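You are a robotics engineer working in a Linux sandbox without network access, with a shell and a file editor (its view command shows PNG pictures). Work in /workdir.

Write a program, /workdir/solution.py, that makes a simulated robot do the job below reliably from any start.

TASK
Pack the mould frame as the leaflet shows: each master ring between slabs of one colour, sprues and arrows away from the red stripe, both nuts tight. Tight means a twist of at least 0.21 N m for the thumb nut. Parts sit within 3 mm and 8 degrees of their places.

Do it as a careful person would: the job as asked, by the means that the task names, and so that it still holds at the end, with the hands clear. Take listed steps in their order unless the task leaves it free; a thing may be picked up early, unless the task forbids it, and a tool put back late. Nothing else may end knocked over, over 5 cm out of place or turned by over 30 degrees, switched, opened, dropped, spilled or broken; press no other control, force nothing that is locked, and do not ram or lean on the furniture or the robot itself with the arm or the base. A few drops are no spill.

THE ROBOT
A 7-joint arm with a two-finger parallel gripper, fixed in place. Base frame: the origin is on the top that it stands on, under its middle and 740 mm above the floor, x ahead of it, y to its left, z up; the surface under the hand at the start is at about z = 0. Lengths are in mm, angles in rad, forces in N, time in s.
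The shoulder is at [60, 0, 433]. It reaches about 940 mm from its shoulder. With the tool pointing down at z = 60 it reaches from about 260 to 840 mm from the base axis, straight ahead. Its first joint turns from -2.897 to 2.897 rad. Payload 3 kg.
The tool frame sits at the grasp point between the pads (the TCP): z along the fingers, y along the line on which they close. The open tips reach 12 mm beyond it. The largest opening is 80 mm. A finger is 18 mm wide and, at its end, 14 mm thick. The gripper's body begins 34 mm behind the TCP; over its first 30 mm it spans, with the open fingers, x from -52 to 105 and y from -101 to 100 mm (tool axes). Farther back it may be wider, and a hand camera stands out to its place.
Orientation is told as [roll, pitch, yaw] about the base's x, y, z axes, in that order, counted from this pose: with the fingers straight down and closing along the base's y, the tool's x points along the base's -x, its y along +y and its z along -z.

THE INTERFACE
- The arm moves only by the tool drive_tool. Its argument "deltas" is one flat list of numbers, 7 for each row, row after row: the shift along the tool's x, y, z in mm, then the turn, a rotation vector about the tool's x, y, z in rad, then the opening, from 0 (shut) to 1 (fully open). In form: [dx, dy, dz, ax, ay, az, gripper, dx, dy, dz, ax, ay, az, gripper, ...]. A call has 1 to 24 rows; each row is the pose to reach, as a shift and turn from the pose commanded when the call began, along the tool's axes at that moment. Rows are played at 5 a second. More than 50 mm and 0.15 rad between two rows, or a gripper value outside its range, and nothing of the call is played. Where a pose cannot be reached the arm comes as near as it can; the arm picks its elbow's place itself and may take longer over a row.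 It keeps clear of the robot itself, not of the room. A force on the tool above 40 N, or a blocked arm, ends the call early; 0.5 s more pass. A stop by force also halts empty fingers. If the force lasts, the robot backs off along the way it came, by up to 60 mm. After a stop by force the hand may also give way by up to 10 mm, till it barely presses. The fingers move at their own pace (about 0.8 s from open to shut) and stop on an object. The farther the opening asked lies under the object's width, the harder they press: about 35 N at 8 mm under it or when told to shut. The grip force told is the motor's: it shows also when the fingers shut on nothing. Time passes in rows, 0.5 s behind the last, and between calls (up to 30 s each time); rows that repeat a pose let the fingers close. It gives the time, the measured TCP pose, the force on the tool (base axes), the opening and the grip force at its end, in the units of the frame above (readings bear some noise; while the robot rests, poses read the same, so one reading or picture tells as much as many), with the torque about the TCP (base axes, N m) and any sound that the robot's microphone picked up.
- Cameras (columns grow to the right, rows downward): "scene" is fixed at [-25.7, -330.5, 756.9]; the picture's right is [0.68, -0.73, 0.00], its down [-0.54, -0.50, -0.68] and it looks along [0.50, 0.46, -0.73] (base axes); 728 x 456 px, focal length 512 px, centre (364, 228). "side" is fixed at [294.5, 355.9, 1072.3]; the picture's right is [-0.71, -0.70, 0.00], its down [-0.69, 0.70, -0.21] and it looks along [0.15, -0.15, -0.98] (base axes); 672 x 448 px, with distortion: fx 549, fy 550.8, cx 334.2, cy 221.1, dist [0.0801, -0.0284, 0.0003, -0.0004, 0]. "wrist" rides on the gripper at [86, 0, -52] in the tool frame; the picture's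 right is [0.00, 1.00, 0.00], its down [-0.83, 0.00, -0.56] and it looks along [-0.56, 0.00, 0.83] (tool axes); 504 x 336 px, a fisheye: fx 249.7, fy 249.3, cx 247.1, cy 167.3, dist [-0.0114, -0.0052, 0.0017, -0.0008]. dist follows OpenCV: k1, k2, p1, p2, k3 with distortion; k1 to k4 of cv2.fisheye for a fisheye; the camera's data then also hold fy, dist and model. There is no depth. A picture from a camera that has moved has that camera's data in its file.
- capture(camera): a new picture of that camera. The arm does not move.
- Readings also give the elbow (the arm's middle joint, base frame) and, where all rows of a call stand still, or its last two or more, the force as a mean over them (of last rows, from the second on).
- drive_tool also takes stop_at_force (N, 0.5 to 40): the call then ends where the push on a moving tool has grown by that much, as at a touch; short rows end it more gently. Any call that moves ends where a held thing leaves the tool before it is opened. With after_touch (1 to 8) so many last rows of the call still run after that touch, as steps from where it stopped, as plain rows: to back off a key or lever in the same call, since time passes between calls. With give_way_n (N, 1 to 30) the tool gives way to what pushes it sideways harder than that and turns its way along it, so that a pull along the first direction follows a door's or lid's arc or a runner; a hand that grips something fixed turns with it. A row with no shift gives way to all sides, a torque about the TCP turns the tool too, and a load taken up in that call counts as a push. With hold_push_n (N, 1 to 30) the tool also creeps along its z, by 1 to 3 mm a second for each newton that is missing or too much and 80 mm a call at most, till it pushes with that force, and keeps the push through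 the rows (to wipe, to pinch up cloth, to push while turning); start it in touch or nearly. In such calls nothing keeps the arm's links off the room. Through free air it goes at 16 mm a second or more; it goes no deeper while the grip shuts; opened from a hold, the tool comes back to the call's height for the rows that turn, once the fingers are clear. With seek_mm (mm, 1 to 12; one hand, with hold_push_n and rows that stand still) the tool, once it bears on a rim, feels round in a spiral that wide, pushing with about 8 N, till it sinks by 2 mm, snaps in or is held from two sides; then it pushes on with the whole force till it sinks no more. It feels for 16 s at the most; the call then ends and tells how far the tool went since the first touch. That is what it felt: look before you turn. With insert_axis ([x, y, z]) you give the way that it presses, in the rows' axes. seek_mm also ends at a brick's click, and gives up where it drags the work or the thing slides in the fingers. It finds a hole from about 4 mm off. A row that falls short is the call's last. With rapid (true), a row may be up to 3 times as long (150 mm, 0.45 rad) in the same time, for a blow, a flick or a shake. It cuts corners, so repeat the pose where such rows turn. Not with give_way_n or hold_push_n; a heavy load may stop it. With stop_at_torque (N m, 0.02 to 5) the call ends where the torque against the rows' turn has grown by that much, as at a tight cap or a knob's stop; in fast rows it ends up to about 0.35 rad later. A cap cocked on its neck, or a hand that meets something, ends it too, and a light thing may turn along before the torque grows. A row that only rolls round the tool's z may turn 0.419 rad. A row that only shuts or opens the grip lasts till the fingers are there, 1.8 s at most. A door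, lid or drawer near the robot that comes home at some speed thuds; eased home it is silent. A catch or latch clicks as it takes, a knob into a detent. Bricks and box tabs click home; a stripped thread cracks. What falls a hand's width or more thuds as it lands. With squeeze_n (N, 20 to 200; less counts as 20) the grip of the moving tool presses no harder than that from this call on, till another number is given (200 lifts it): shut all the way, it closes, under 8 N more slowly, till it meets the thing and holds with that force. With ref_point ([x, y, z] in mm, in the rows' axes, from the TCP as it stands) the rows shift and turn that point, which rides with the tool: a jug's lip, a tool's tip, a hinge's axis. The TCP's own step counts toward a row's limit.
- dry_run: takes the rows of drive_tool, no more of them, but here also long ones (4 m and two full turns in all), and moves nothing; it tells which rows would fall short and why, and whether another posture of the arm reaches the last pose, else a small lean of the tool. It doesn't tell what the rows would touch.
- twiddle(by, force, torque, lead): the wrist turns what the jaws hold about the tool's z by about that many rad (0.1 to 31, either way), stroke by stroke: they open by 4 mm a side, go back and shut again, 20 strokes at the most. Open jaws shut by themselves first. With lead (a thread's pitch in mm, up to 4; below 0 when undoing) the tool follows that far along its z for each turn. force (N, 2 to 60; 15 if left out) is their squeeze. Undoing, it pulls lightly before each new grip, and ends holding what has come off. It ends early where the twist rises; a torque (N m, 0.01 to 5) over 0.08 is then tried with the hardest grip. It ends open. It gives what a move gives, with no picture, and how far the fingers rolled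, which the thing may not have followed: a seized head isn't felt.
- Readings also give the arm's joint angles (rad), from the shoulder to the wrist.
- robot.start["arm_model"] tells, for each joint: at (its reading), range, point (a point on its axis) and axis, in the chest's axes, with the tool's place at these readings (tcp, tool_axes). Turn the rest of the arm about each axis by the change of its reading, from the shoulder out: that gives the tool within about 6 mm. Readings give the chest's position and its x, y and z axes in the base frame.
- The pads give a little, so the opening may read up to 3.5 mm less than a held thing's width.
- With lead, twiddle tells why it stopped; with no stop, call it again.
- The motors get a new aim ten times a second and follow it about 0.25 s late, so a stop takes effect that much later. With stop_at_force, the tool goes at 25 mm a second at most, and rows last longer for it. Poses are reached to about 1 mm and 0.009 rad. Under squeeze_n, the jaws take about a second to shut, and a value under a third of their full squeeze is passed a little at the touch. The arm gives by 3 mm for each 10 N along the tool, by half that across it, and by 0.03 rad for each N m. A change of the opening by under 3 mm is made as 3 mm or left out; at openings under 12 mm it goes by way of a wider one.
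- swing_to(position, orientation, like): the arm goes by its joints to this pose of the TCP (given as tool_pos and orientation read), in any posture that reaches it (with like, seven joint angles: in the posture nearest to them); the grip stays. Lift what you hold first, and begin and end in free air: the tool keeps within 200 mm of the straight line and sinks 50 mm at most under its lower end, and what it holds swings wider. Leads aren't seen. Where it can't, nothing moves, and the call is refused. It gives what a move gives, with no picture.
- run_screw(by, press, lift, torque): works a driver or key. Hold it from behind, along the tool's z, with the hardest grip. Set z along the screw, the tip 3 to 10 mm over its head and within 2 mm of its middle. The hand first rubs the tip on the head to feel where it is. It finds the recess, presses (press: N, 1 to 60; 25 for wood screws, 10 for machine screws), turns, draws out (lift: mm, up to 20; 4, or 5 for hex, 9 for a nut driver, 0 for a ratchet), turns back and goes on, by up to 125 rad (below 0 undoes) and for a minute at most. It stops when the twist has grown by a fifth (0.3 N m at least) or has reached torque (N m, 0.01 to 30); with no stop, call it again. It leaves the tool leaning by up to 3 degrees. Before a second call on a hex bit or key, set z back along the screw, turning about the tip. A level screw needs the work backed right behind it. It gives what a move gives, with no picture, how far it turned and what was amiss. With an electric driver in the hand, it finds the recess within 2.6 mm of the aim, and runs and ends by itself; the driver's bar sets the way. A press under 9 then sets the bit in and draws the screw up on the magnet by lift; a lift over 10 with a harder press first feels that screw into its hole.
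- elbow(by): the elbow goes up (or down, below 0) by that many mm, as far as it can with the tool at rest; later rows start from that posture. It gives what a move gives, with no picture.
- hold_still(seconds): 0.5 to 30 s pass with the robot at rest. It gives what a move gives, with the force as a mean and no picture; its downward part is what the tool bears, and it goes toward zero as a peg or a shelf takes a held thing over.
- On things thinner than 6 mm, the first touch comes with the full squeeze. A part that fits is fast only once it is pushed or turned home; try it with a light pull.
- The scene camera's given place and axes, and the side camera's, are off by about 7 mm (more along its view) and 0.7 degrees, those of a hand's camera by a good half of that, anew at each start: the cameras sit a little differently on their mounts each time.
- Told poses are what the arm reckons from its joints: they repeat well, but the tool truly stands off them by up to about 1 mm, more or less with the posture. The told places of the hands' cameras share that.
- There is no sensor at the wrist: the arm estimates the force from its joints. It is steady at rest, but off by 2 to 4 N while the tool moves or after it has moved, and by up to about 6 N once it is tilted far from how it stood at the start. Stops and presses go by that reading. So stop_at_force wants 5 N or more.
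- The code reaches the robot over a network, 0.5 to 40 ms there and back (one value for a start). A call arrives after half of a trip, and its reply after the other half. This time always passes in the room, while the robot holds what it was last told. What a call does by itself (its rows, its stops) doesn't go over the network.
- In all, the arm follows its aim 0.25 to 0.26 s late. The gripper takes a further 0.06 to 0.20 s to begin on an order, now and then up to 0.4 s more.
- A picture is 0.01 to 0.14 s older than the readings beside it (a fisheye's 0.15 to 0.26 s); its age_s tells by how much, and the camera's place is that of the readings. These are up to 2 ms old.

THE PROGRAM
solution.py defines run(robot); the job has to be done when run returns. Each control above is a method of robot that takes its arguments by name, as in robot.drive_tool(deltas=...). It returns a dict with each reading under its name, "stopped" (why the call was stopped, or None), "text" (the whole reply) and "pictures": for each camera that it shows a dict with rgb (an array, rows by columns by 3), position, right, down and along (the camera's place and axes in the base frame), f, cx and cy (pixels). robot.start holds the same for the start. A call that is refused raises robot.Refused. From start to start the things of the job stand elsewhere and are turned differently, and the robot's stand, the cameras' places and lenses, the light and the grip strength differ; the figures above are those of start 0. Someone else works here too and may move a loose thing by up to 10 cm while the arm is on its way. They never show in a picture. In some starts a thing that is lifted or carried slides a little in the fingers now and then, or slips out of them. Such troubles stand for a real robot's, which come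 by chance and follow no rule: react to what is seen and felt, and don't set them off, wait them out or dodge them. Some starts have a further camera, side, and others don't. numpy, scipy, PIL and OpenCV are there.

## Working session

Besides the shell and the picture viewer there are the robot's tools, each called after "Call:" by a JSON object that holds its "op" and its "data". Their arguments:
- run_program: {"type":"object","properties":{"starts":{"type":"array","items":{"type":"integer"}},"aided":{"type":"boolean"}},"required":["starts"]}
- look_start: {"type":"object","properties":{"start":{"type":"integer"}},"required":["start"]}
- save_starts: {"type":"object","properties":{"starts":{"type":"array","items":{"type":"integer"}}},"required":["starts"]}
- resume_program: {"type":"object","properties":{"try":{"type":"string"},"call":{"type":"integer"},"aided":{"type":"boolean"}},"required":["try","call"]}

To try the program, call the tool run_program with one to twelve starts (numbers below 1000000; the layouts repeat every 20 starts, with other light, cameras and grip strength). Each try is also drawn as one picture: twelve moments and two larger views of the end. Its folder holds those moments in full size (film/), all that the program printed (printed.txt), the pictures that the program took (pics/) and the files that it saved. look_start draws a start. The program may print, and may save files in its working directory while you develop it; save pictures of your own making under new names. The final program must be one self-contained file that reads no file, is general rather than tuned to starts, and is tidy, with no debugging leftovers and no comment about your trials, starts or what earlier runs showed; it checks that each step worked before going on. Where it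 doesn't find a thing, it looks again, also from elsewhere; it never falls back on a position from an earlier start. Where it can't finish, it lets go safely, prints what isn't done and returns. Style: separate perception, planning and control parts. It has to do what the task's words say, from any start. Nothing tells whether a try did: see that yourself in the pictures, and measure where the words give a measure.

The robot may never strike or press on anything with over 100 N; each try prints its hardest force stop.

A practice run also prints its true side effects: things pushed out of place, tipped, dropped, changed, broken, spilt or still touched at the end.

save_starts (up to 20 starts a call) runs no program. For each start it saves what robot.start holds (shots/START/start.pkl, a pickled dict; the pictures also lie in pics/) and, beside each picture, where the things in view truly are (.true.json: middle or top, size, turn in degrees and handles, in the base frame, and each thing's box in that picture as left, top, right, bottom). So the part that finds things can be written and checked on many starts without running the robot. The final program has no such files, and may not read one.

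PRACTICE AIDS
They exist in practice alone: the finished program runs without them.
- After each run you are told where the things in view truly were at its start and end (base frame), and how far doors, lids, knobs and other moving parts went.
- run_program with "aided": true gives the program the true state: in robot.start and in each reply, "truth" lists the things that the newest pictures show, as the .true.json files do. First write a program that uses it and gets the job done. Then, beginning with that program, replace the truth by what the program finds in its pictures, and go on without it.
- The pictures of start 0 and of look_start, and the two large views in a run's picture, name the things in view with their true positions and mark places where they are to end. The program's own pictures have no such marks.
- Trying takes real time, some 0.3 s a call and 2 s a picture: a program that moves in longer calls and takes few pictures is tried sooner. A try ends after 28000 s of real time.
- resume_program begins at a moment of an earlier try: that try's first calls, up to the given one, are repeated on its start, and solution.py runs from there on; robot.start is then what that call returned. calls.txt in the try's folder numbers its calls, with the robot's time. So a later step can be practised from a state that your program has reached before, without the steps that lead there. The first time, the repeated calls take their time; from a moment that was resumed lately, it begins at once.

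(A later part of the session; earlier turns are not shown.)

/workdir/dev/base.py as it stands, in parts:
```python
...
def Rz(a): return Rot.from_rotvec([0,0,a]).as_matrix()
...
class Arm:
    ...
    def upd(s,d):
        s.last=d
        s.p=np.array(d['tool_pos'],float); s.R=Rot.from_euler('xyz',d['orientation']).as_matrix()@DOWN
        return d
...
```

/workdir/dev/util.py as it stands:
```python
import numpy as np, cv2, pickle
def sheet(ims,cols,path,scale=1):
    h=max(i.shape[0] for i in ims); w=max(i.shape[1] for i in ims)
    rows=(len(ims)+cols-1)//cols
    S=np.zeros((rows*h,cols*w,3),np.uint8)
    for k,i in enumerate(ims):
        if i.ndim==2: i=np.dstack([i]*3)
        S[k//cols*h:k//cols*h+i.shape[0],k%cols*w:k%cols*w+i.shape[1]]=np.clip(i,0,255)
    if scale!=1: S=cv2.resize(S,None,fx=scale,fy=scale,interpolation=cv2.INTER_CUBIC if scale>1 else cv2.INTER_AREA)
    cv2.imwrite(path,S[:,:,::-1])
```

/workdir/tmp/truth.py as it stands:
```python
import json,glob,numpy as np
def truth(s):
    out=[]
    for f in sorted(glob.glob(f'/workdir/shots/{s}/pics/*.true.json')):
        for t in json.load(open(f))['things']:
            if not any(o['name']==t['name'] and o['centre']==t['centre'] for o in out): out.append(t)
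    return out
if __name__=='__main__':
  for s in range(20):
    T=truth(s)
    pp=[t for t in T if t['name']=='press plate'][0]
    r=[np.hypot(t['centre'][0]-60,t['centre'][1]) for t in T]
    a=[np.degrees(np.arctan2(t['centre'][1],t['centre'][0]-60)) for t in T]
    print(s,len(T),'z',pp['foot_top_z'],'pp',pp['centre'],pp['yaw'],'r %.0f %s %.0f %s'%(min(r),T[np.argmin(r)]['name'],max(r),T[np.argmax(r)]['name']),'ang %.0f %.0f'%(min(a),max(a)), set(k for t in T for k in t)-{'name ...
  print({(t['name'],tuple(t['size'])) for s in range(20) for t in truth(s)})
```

Call:
{"op": "run_program", "data": {"starts": [0], "aided": true}}

```text
start 0: the program ran to its end; ended at 66 s after 53 calls; force stops 0; side effects: none; picture: runs/004_start0/film.png
truly, at the start (base frame, mm): guide pin middle [744.0, 278.0, 23.0], turned 43.0 degrees; guide pin middle [700.0, 237.0, 23.0], turned 43.0 degrees; window frame middle [235.0, 15.0, 6.0], turned -135.0 degrees; window frame middle [333.0, -85.0, 6.0], turned -129.0 degrees; pink rubber bed middle [508.0, 389.0, 6.0], turned -99.0 degrees; pink rubber cover middle [682.0, 325.0, 6.0], turned -137.0 degrees; master ring middle [441.0, 310.0, 5.0], turned 104.0 degrees; orange rubber bed middle [631.0, 390.0, 6.0], turned -138.0 degrees; orange rubber cover middle [749.0, 405.0, 6.0], turned -162.0 degrees; master ring middle [414.0, 234.0, 5.0], turned 135.0 degrees; blue rubber bed middle [539.0, 505.0, 6.0], turned -168.0 degrees; blue rubber cover middle [623.0, 258.0, 6.0], turned -133.0 degrees; master ring middle [364.0, 172.0, 5.0], turned 105.0 degrees; press plate middle [592.0, 69.0, 14.0], turned -133.0 degrees; thumb nut middle [482.0, -88.0, 8.0], turned 61.0 degrees; thumb nut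 middle [409.0, -151.0, 8.0], turned 82.0 degrees
truly, at the end (base frame, mm): guide pin middle [744.0, 278.0, 23.0], turned 43.0 degrees; guide pin middle [700.0, 237.0, 23.0], turned 43.0 degrees; window frame middle [235.0, 15.0, 6.0], turned -135.0 degrees; window frame middle [333.0, -85.0, 6.0], turned -129.0 degrees; pink rubber bed middle [508.0, 389.0, 6.0], turned -99.0 degrees; pink rubber cover middle [682.0, 325.0, 6.0], turned -137.0 degrees; master ring middle [441.0, 310.0, 5.0], turned 104.0 degrees; orange rubber bed middle [631.0, 390.0, 6.0], turned -138.0 degrees; orange rubber cover middle [749.0, 405.0, 6.0], turned -162.0 degrees; master ring middle [414.0, 234.0, 5.0], turned 135.0 degrees; blue rubber bed middle [539.0, 505.0, 6.0], turned -168.0 degrees; blue rubber cover middle [623.0, 258.0, 6.0], turned -133.0 degrees; master ring middle [364.0, 172.0, 5.0], turned 105.0 degrees; press plate middle [592.0, 69.0, 14.0], turned -133.0 degrees; thumb nut middle [482.0, -88.0, 8.0], turned 61.0 degrees; thumb nut middle [409.0, -151.0, 8.0], turned 82.0 degrees
1.1
y1.7             [ 0.00 -0.20  0.10] [ 0  0  0] 1.2
x2.3             [ 0.20  0.10 -0.00] [ 0  0  0] 1.1
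y2.3             [-0.20 -0.00 -0.30] [ 0  0  0] 1.2
x3               [ 0.10 -0.10 -0.00] [ 0  0  0] 1.1
y3               [-0.20 -0.30  0.20] [ 0  0  0] 1.1
x3.7             [ 0.20  0.30 -0.00] [ 0  0  0] 1.2
y3.7             [ 0.10  0.10 -0.00] [ 0  0  0] 1.1
x5               [-0.20 -0.20  0.10] [ 0  2  0] 1.1
y5               [ 0.20 -0.20  0.30] [ 0  0  0] 1.2
x10.3            [ 0.20 -0.30  0.30] [ 0  2  0] 1.1
y10.3            [ 0.50  0.10  0.40] [ 0  0  0] 1.2
x20.6            [ 0.30 -0.40  0.30] [ 0  2  0] 1.1
y20.6            [ 0.20  0.10  0.30] [ 0  0  0] 1.1
x40.2            [ 0.10 -0.20  0.10] [ 0  2  0] 1.2
y40.2            [ 0.10  0.30  0.20] [ 0  2  0] 1.1
rz0.012          [ 0.10  0.20  0.20] [ 0  0 -3] 1.2
ry0.012          [-0.00  0.20  0.30] [ 0  2 -3] 1.1
-ry0.012         [ 0.10  0.20  0.30] [ 0  0 -3] 1.1
rz0.016          [ 0.11  0.20  0.30] [ 0  1 -2] 1.2
ry0.016          [-0.00  0.20  0.40] [ 0 -2 -2] 1.1
-ry0.016         [ 0.11  0.30  0.40] [ 0  0 -2] 1.2
rz0.02           [ 0.11  0.29  0.40] [ 0  2 -5] 1.1
ry0.02           [ 0.22  0.39  0.10] [ 0  3  3] 1.1
-ry0.02          [-0.00 -0.10  0.40] [ 0  2  3] 1.2
rz0.03           [-0.02 -0.20  0.40] [ 0  2 -3] 1.1
ry0.03           [ 0.21  0.38  0.61] [ 2 -2 -3] 1.2
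-ry0.03          [ 0.73  0.34 -0.60] [ 0  2 -3] 1.1
rz0.05           [ 0.62  0.12 -0.50] [ 0  2  1] 1.1
ry0.05           [-0.03 -0.10  0.40] [-2  0  1] 1.2
-ry0.05          [ 0.09 -0.11  0.40] [-2  2  3] 1.1
rz0.1            [ 0.12  0.07  0.50] [-2  2  4] 1.1
ry0.1            [ 0.28  0.66 -0.27] [-4 -1  1] 1.2
-ry0.1           [ 0.15 -0.24 -0.00] [ 0  0  1] 1.1
x.3 z5           [ 0.07 -0.19  0.30] [ 0  0  1] 1.2
y.3 z-5          [ 0.21 -0.32  0.10] [ 0  0  1] 1.1
x.3 z5           [-0.12 -0.00 -0.20] [ 0  0  1] 1.1
y.3 z-5          [ 0.24 -0.08  0.40] [ 0  0  1] 1.2
x.3 z5           [ 0.06 -0.00 -0.10] [ 0  0  1] 1.1
y.3 z-5          [ 0.11 -0.11 -0.10] [ 0  0  1] 1.1
guard z10        [ 0.22 -0.10 -0.60] [ 0  0  1] 1.4
y.3 z-10         [ 0.17 -0.18 -0.50] [ 0  0  1] 1.5
guard z10        [ 0.14 -0.35 -0.10] [ 0  0  1] 1.4
y.3 z-10         [ 0.29  0.03  0.20] [ 0  0  1] 1.5
guard z10        [ 0.47  0.33 -0.10] [ 0  0  1] 1.3
y.3 z-10         [-0.16  0.39  0.50] [ 0  0  1] 1.6
y100             [ 0.71  0.17  0.40] [ 2  0  1] 1.5
rz1              [ 0.21 -0.20 -0.20] [-2  2 -1] 1.6
rz-1             [ 0.45 -0.08  0.20] [ 2  0 -1] 2.5
```

```bash
cd /workdir; cat > tmp/t4.py <<'E'
import sys; sys.path.insert(0,'dev');sys.path.insert(0,'tmp')
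from util import *
from base import *
from truth import truth
np.set_printoptions(suppress=True,precision=2,linewidth=170,sign=' ',floatmode='fixed')
def proj(c,X):
    Rc=np.array([c['right'],c['down'],c['along']]); q=(X-c['position'])@Rc.T
    r=np.hypot(q[...,0],q[...,1])+1e-9; th=np.arctan2(r,q[...,2]); k=c['dist']
    td=th*(1+k[0]*th**2+k[1]*th**4+k[2]*th**6+k[3]*th**8)
    return np.stack([c['f']*td*q[...,0]/r+c['cx'],c['fy']*td*q[...,1]/r+c['cy']],-1)
pts={'rubber':[(x,y,12) for x in(-16,16) for y in (-22,-15,15,22)],'frame':[(x,y,12) for x in(-96,96) for y in(-15,15)],'plate':[(x,y,6) for x in(-70,70) for y in(-15,15)],'nut':[(9*np.cos(a),9*np.sin(a),16) for a in range(6)]}
R={}
f=lambda c:np.array([np.log((c[0]+4)/(c[1]+4)),np.log((c[2]+4)/(c[1]+4)),np.log(c.mean()+4)])
for s in range(20):
    c=pickle.load(open(f'shots/{s}/start.pkl','rb'))['pictures']['wrist'];im=cv2.GaussianBlur(c['rgb'].astype(np.float32),(0,0),.7)
    def samp(X):
        u=proj(c,X).round().astype(int);ok=(u[:,1]>2)&(u[:,1]<232)&(np.hypot(u[:,0]-252,u[:,1]-168)<240)
        return im[u[ok,1],u[ok,0]]
    T=truth(s);W=[]
    for t in T:
        if 'ring' in t['name'] or 'nut' in t['name']: W.append(samp(np.array([(32*np.cos(a),32*np.sin(a),0) for a in np.arange(0,6.2,.3)])+[*t['centre'][:2],0]))
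    w=f(np.median(np.vstack(W),0));R.setdefault('wood abs',[]).append(w)
    for x in np.vstack(W): R.setdefault('wood',[]).append(f(x)-w)
    for t in T:
        for k in pts:
            if k in t['name']:
                v=samp(np.array(pts[k])@Rz(np.radians(t['yaw'])).T+[*t['centre'][:2],0])
                if len(v)==len(pts[k]): R.setdefault(t['name'].split()[0],[]).append(f(np.median(v,0))-w)
for k,v in R.items(): print('%-9s'%k,len(v),*np.percentile(v,[2,15,50,85,98],axis=0).T)
ims=[pickle.load(open(f'shots/{s}/start.pkl','rb'))['pictures']['wrist']['rgb'] for s in range(20)]
m=np.median(ims,0).max(2)>12
ys,xs=np.nonzero(m);print(np.hypot(xs-247.1,ys-167.3).max(),np.hypot(xs-251.5,ys-167.5).max()); ys,xs=np.nonzero(~m);print(np.hypot(xs-247.1,ys-167.3).min(),np.hypot(xs-251.5,ys-167.5).min())
S=[d['pictures']['wrist']['rgb'] for n,d in pickle.load(open('runs/002_start0/shots.pkl','rb'))]
g=lambda i,x,y:cv2.resize((255*(S[i][y-45:y+45,x-45:x+45]/255.)**.6).astype(np.uint8),None,fx=4,fy=4,interpolation=cv2.INTER_CUBIC)
sheet([g(2,228,185),g(8,233,185),g(7,277,190),g(16,185,210),g(20,277,230),g(20,215,230),g(12,250,222),g(25,250,265),g(26,190,270),g(12,130,270)],5,'tmp/a.png')
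E
python3 tmp/t4.py
```

```text
wood abs  20 [ 0.13  0.15  0.17  0.20  0.23] [-0.32 -0.30 -0.26 -0.23 -0.23] [ 4.73  4.80  4.90  5.09  5.17]
wood      1832 [-0.05 -0.02 -0.00  0.02  0.12] [-0.08 -0.02 -0.00  0.02  0.10] [-0.35 -0.16 -0.00  0.08  0.15]
pink      20 [ 0.13  0.18  0.32  0.33  0.34] [ 0.22  0.27  0.47  0.48  0.49] [-0.03  0.03  0.13  0.24  0.31]
orange    18 [ 0.10  0.14  0.20  0.23  0.24] [-0.14 -0.13 -0.11 -0.10 -0.08] [-0.15 -0.10  0.00  0.10  0.13]
blue      22 [-0.69 -0.65 -0.54 -0.33 -0.22] [ 0.27  0.39  0.51  0.56  0.58] [-0.14 -0.10 -0.03  0.02  0.07]
press     14 [-0.17 -0.16 -0.15 -0.14 -0.13] [ 0.20  0.21  0.23  0.24  0.25] [-0.05  0.00  0.03  0.09  0.16]
thumb     36 [-0.00  0.06  0.09  0.12  0.18] [-0.59 -0.51 -0.46 -0.35 -0.26] [-0.65 -0.50 -0.35 -0.10  0.12]
window    11 [-0.17 -0.17 -0.16 -0.14 -0.14] [ 0.23  0.23  0.25  0.26  0.26] [-0.25 -0.00  0.06  0.49  0.59]
275.0136360255615 278.97401312667097
274.4392464644953 270.46718839814935
```

View /workdir/tmp/a.png

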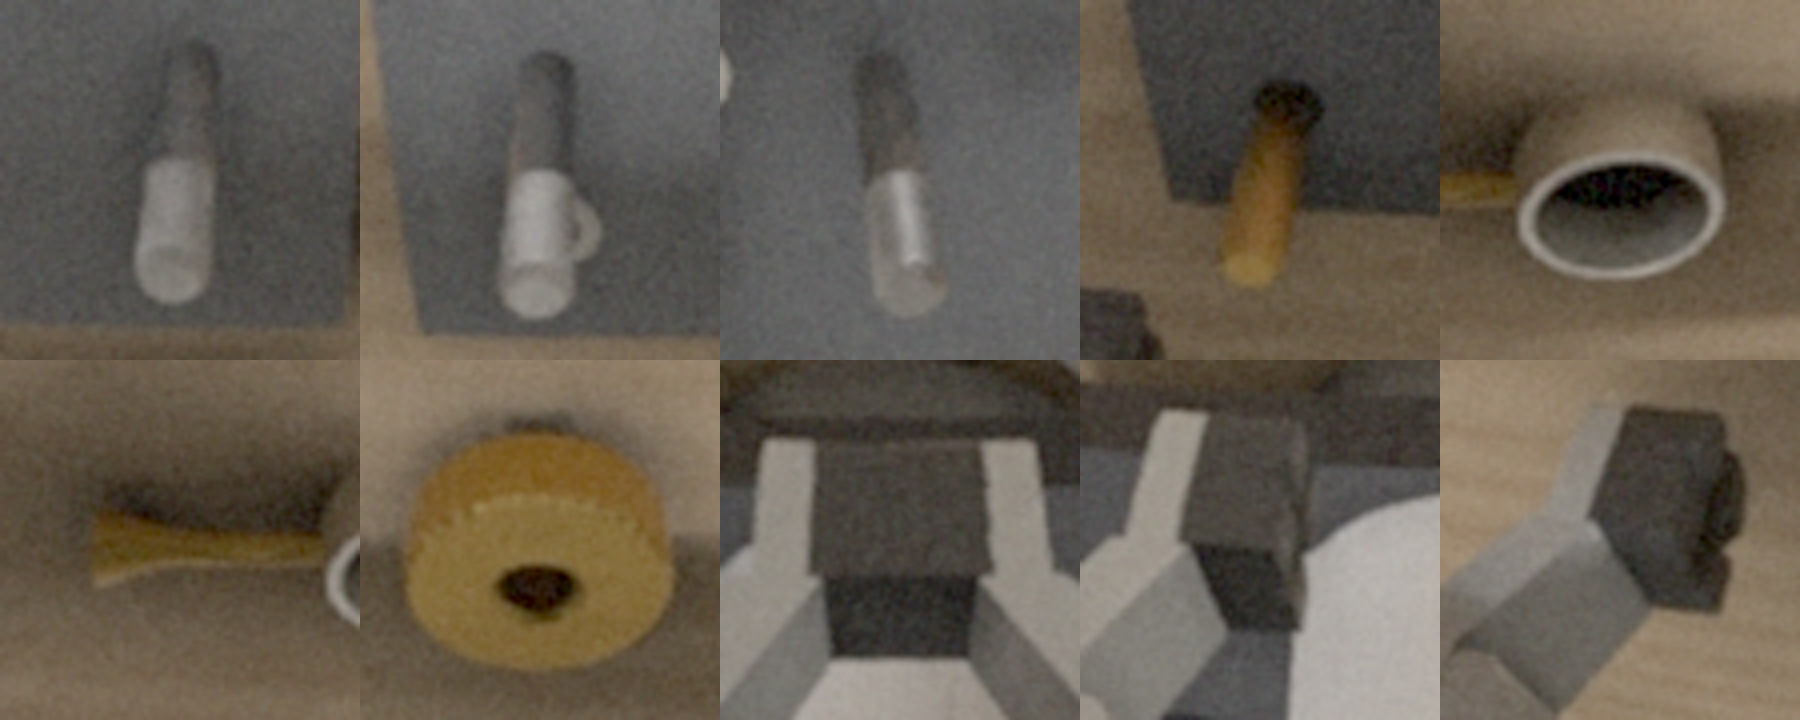

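```bash
cd /workdir
cat dev/base.py > solution.py; cat >> solution.py <<'E'
def run(robot):
    np.set_printoptions(precision=1,sign=' ',floatmode='fixed',suppress=True)
    a=Arm(robot); st=dict(p=a.p.copy(),R=a.R.copy())
    def cam(c): return np.array([c['right'],c['down'],c['along']]).T,c['position']
    Rc,pc=cam(robot.start['pictures']['wrist']); M=a.R.T@Rc; m=np.array([86.4,0,-52.5]); b=pc-a.p-a.R@m
    out=[]
    def go(name,rows,hold=2,**kw):
        rows=[list(map(float,r)) for r in rows]; rows+=[rows[-1]]*hold
        d=a.upd(robot.drive_tool(deltas=[x for r in rows for x in r+[1.0]],**kw))
        st['p']=st['p']+st['R']@rows[-1][:3]; st['R']=st['R']@Rot.from_rotvec(rows[-1][3:]).as_matrix()
        Rc,pc=cam(robot.capture(camera='wrist')['pictures']['wrist']); R=Rc@M.T; p=pc-b-R@m
        out.append('%-10s %s %s'%(name,st['R'].T@(p-st['p']),Rot.from_matrix(st['R'].T@R).as_rotvec()*1e3))
    def line(d,n): return [np.array(d)*k/n for k in range(1,n+1)]
    go('big',line([0,200,0,0,0,0],5))
    go('down',line([0,0,100,0,0,0],4))
    for L in (1.3,1.3,1.3,1.5,1.5,2.5,2.5,2.5,4.5,4.5): go(f'x{L}',line([-L,0,0,0,0,0],1))
    for L in (.022,.022,.022,.031,.031,-.04,-.04,.075,-.1,.14): go(f'rz{L}',line([0,0,0,0,0,L],1))
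    for L in (.002,.002,.002,.002): go(f'V{L}',[[0,0,0,0,0,.03],[0,0,0,0,0,L]])
    for L in (.002,.002,.002,.002): go(f'Vy{L}',[[0,0,0,0,.03,0],[0,0,0,0,0,L]])
    for L in (.002,.002,.002,.002): go(f'rapid{L}',[[0,0,0,0,0,.03],[0,0,0,0,0,L]],rapid=True)
    for L in (.002,.002,.002,.002): go(f'z+rz{L}',[[0,0,5,0,0,L]])
    open('out.txt','w').write('\n'.join(out))
E
```

```text
(no output)
```

Call:
{"op": "run_program", "data": {"starts": [0], "aided": true}}

```text
start 0: the program ran to its end; ended at 49 s after 76 calls; force stops 0; side effects: none; picture: runs/005_start0/film.png
truly, at the start (base frame, mm): guide pin middle [744.0, 278.0, 23.0], turned 43.0 degrees; guide pin middle [700.0, 237.0, 23.0], turned 43.0 degrees; window frame middle [235.0, 15.0, 6.0], turned -135.0 degrees; window frame middle [333.0, -85.0, 6.0], turned -129.0 degrees; pink rubber bed middle [508.0, 389.0, 6.0], turned -99.0 degrees; pink rubber cover middle [682.0, 325.0, 6.0], turned -137.0 degrees; master ring middle [441.0, 310.0, 5.0], turned 104.0 degrees; orange rubber bed middle [631.0, 390.0, 6.0], turned -138.0 degrees; orange rubber cover middle [749.0, 405.0, 6.0], turned -162.0 degrees; master ring middle [414.0, 234.0, 5.0], turned 135.0 degrees; blue rubber bed middle [539.0, 505.0, 6.0], turned -168.0 degrees; blue rubber cover middle [623.0, 258.0, 6.0], turned -133.0 degrees; master ring middle [364.0, 172.0, 5.0], turned 105.0 degrees; press plate middle [592.0, 69.0, 14.0], turned -133.0 degrees; thumb nut middle [482.0, -88.0, 8.0], turned 61.0 degrees; thumb nut middle [409.0, -151.0, 8.0], turned 82.0 degrees
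truly, at the end (base frame, mm): guide pin middle [744.0, 278.0, 23.0], turned 43.0 degrees; guide pin middle [700.0, 237.0, 23.0], turned 43.0 degrees; window frame middle [235.0, 15.0, 6.0], turned -135.0 degrees; window frame middle [333.0, -85.0, 6.0], turned -129.0 degrees; pink rubber bed middle [508.0, 389.0, 6.0], turned -99.0 degrees; pink rubber cover middle [682.0, 325.0, 6.0], turned -137.0 degrees; master ring middle [441.0, 310.0, 5.0], turned 104.0 degrees; orange rubber bed middle [631.0, 390.0, 6.0], turned -138.0 degrees; orange rubber cover middle [749.0, 405.0, 6.0], turned -162.0 degrees; master ring middle [414.0, 234.0, 5.0], turned 135.0 degrees; blue rubber bed middle [539.0, 505.0, 6.0], turned -168.0 degrees; blue rubber cover middle [623.0, 258.0, 6.0], turned -133.0 degrees; master ring middle [364.0, 172.0, 5.0], turned 105.0 degrees; press plate middle [592.0, 69.0, 14.0], turned -133.0 degrees; thumb nut middle [482.0, -88.0, 8.0], turned 61.0 degrees; thumb nut middle [409.0, -151.0, 8.0], turned 82.0 degrees
```

```bash
cd /workdir; cat runs/005*/out.txt
```

```text
big        [ 0.0  0.0  0.2] [ 0.4  0.3 -0.6]
down       [ 0.4  0.3  0.2] [ 0.4  0.2 -0.4]
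x1.3       [ 0.3  0.0  0.2] [ 0.0  0.4 -0.1]
x1.3       [ 0.1  0.1  0.4] [ 0.3 -0.1  0.2]
x1.3       [ 0.1  0.0  0.3] [ 0.2  0.4 -0.3]
x1.5       [ 0.1 -0.1  0.4] [ 0.1  0.2  0.0]
x1.5       [ 0.3  0.0  0.4] [ 0.0  0.2 -0.1]
x2.5       [ 0.4 -0.3  0.4] [ 0.3  0.4 -0.1]
x2.5       [ 0.0 -0.6  0.3] [ 0.5  0.2 -0.1]
x2.5       [ 0.6  0.3  0.8] [ 0.2  0.0 -0.4]
x4.5       [ 0.5 -0.7  0.4] [ 0.4  0.5 -0.2]
x4.5       [-0.2  0.3  0.3] [ 0.4 -0.0 -0.1]
rz0.022    [ 0.2  0.4  0.4] [ 0.2  0.2  1.8]
rz0.022    [ 0.2  0.2  0.1] [ 0.5  0.1 -2.9]
rz0.022    [ 0.2 -0.0  0.1] [ 0.3  0.1 -1.4]
rz0.031    [ 0.0  0.1  0.0] [ 0.4  0.2 -0.1]
rz0.031    [-0.0 -0.1  0.0] [ 0.5  0.3 -1.8]
rz-0.04    [-0.0 -0.1  0.1] [ 0.5  0.4  3.3]
rz-0.04    [-0.1  0.1  0.4] [ 0.5  0.2  2.0]
rz0.075    [-0.0 -0.0  0.4] [ 0.5  0.3  1.4]
rz-0.1     [-0.1  0.0  0.2] [ 0.4  0.3  1.0]
rz0.14     [-0.1 -0.4  0.3] [ 0.4  0.6  1.4]
V0.002     [-0.1 -0.4  0.4] [ 0.5  0.7 -1.0]
V0.002     [ 0.2 -0.4  0.4] [ 0.4  0.7  4.7]
V0.002     [ 0.1 -0.5  0.5] [ 0.5  0.8 -0.1]
V0.002     [-0.0 -0.4  0.3] [ 0.5  0.7 -2.9]
Vy0.002    [ 0.3  0.1  0.3] [ 0.0  0.6 -4.3]
Vy0.002    [ 0.5 -0.0  0.4] [-0.2  0.2  2.4]
Vy0.002    [ 0.3  0.0  0.4] [-1.0 -2.5  1.8]
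Vy0.002    [ 0.3 -0.1  0.2] [-2.0 -3.5  0.8]
rapid0.002 [ 0.3 -0.2  0.3] [-2.0 -3.4  0.3]
rapid0.002 [ 0.3 -0.1  0.4] [-2.2 -3.2  0.1]
rapid0.002 [-0.0 -0.2  0.4] [-1.9 -3.2  2.9]
rapid0.002 [ 0.0 -0.4  0.4] [-1.8 -3.1 -0.5]
z+rz0.002  [ 0.1 -0.5 -0.2] [-1.8 -3.0 -2.5]
z+rz0.002  [ 0.2 -0.2  0.1] [-2.1 -3.0 -4.7]
z+rz0.002  [-0.1 -0.4  0.1] [-1.9 -3.4 -6.4]
z+rz0.002  [-0.1 -0.3  0.4] [-2.0 -3.3  0.2]
```

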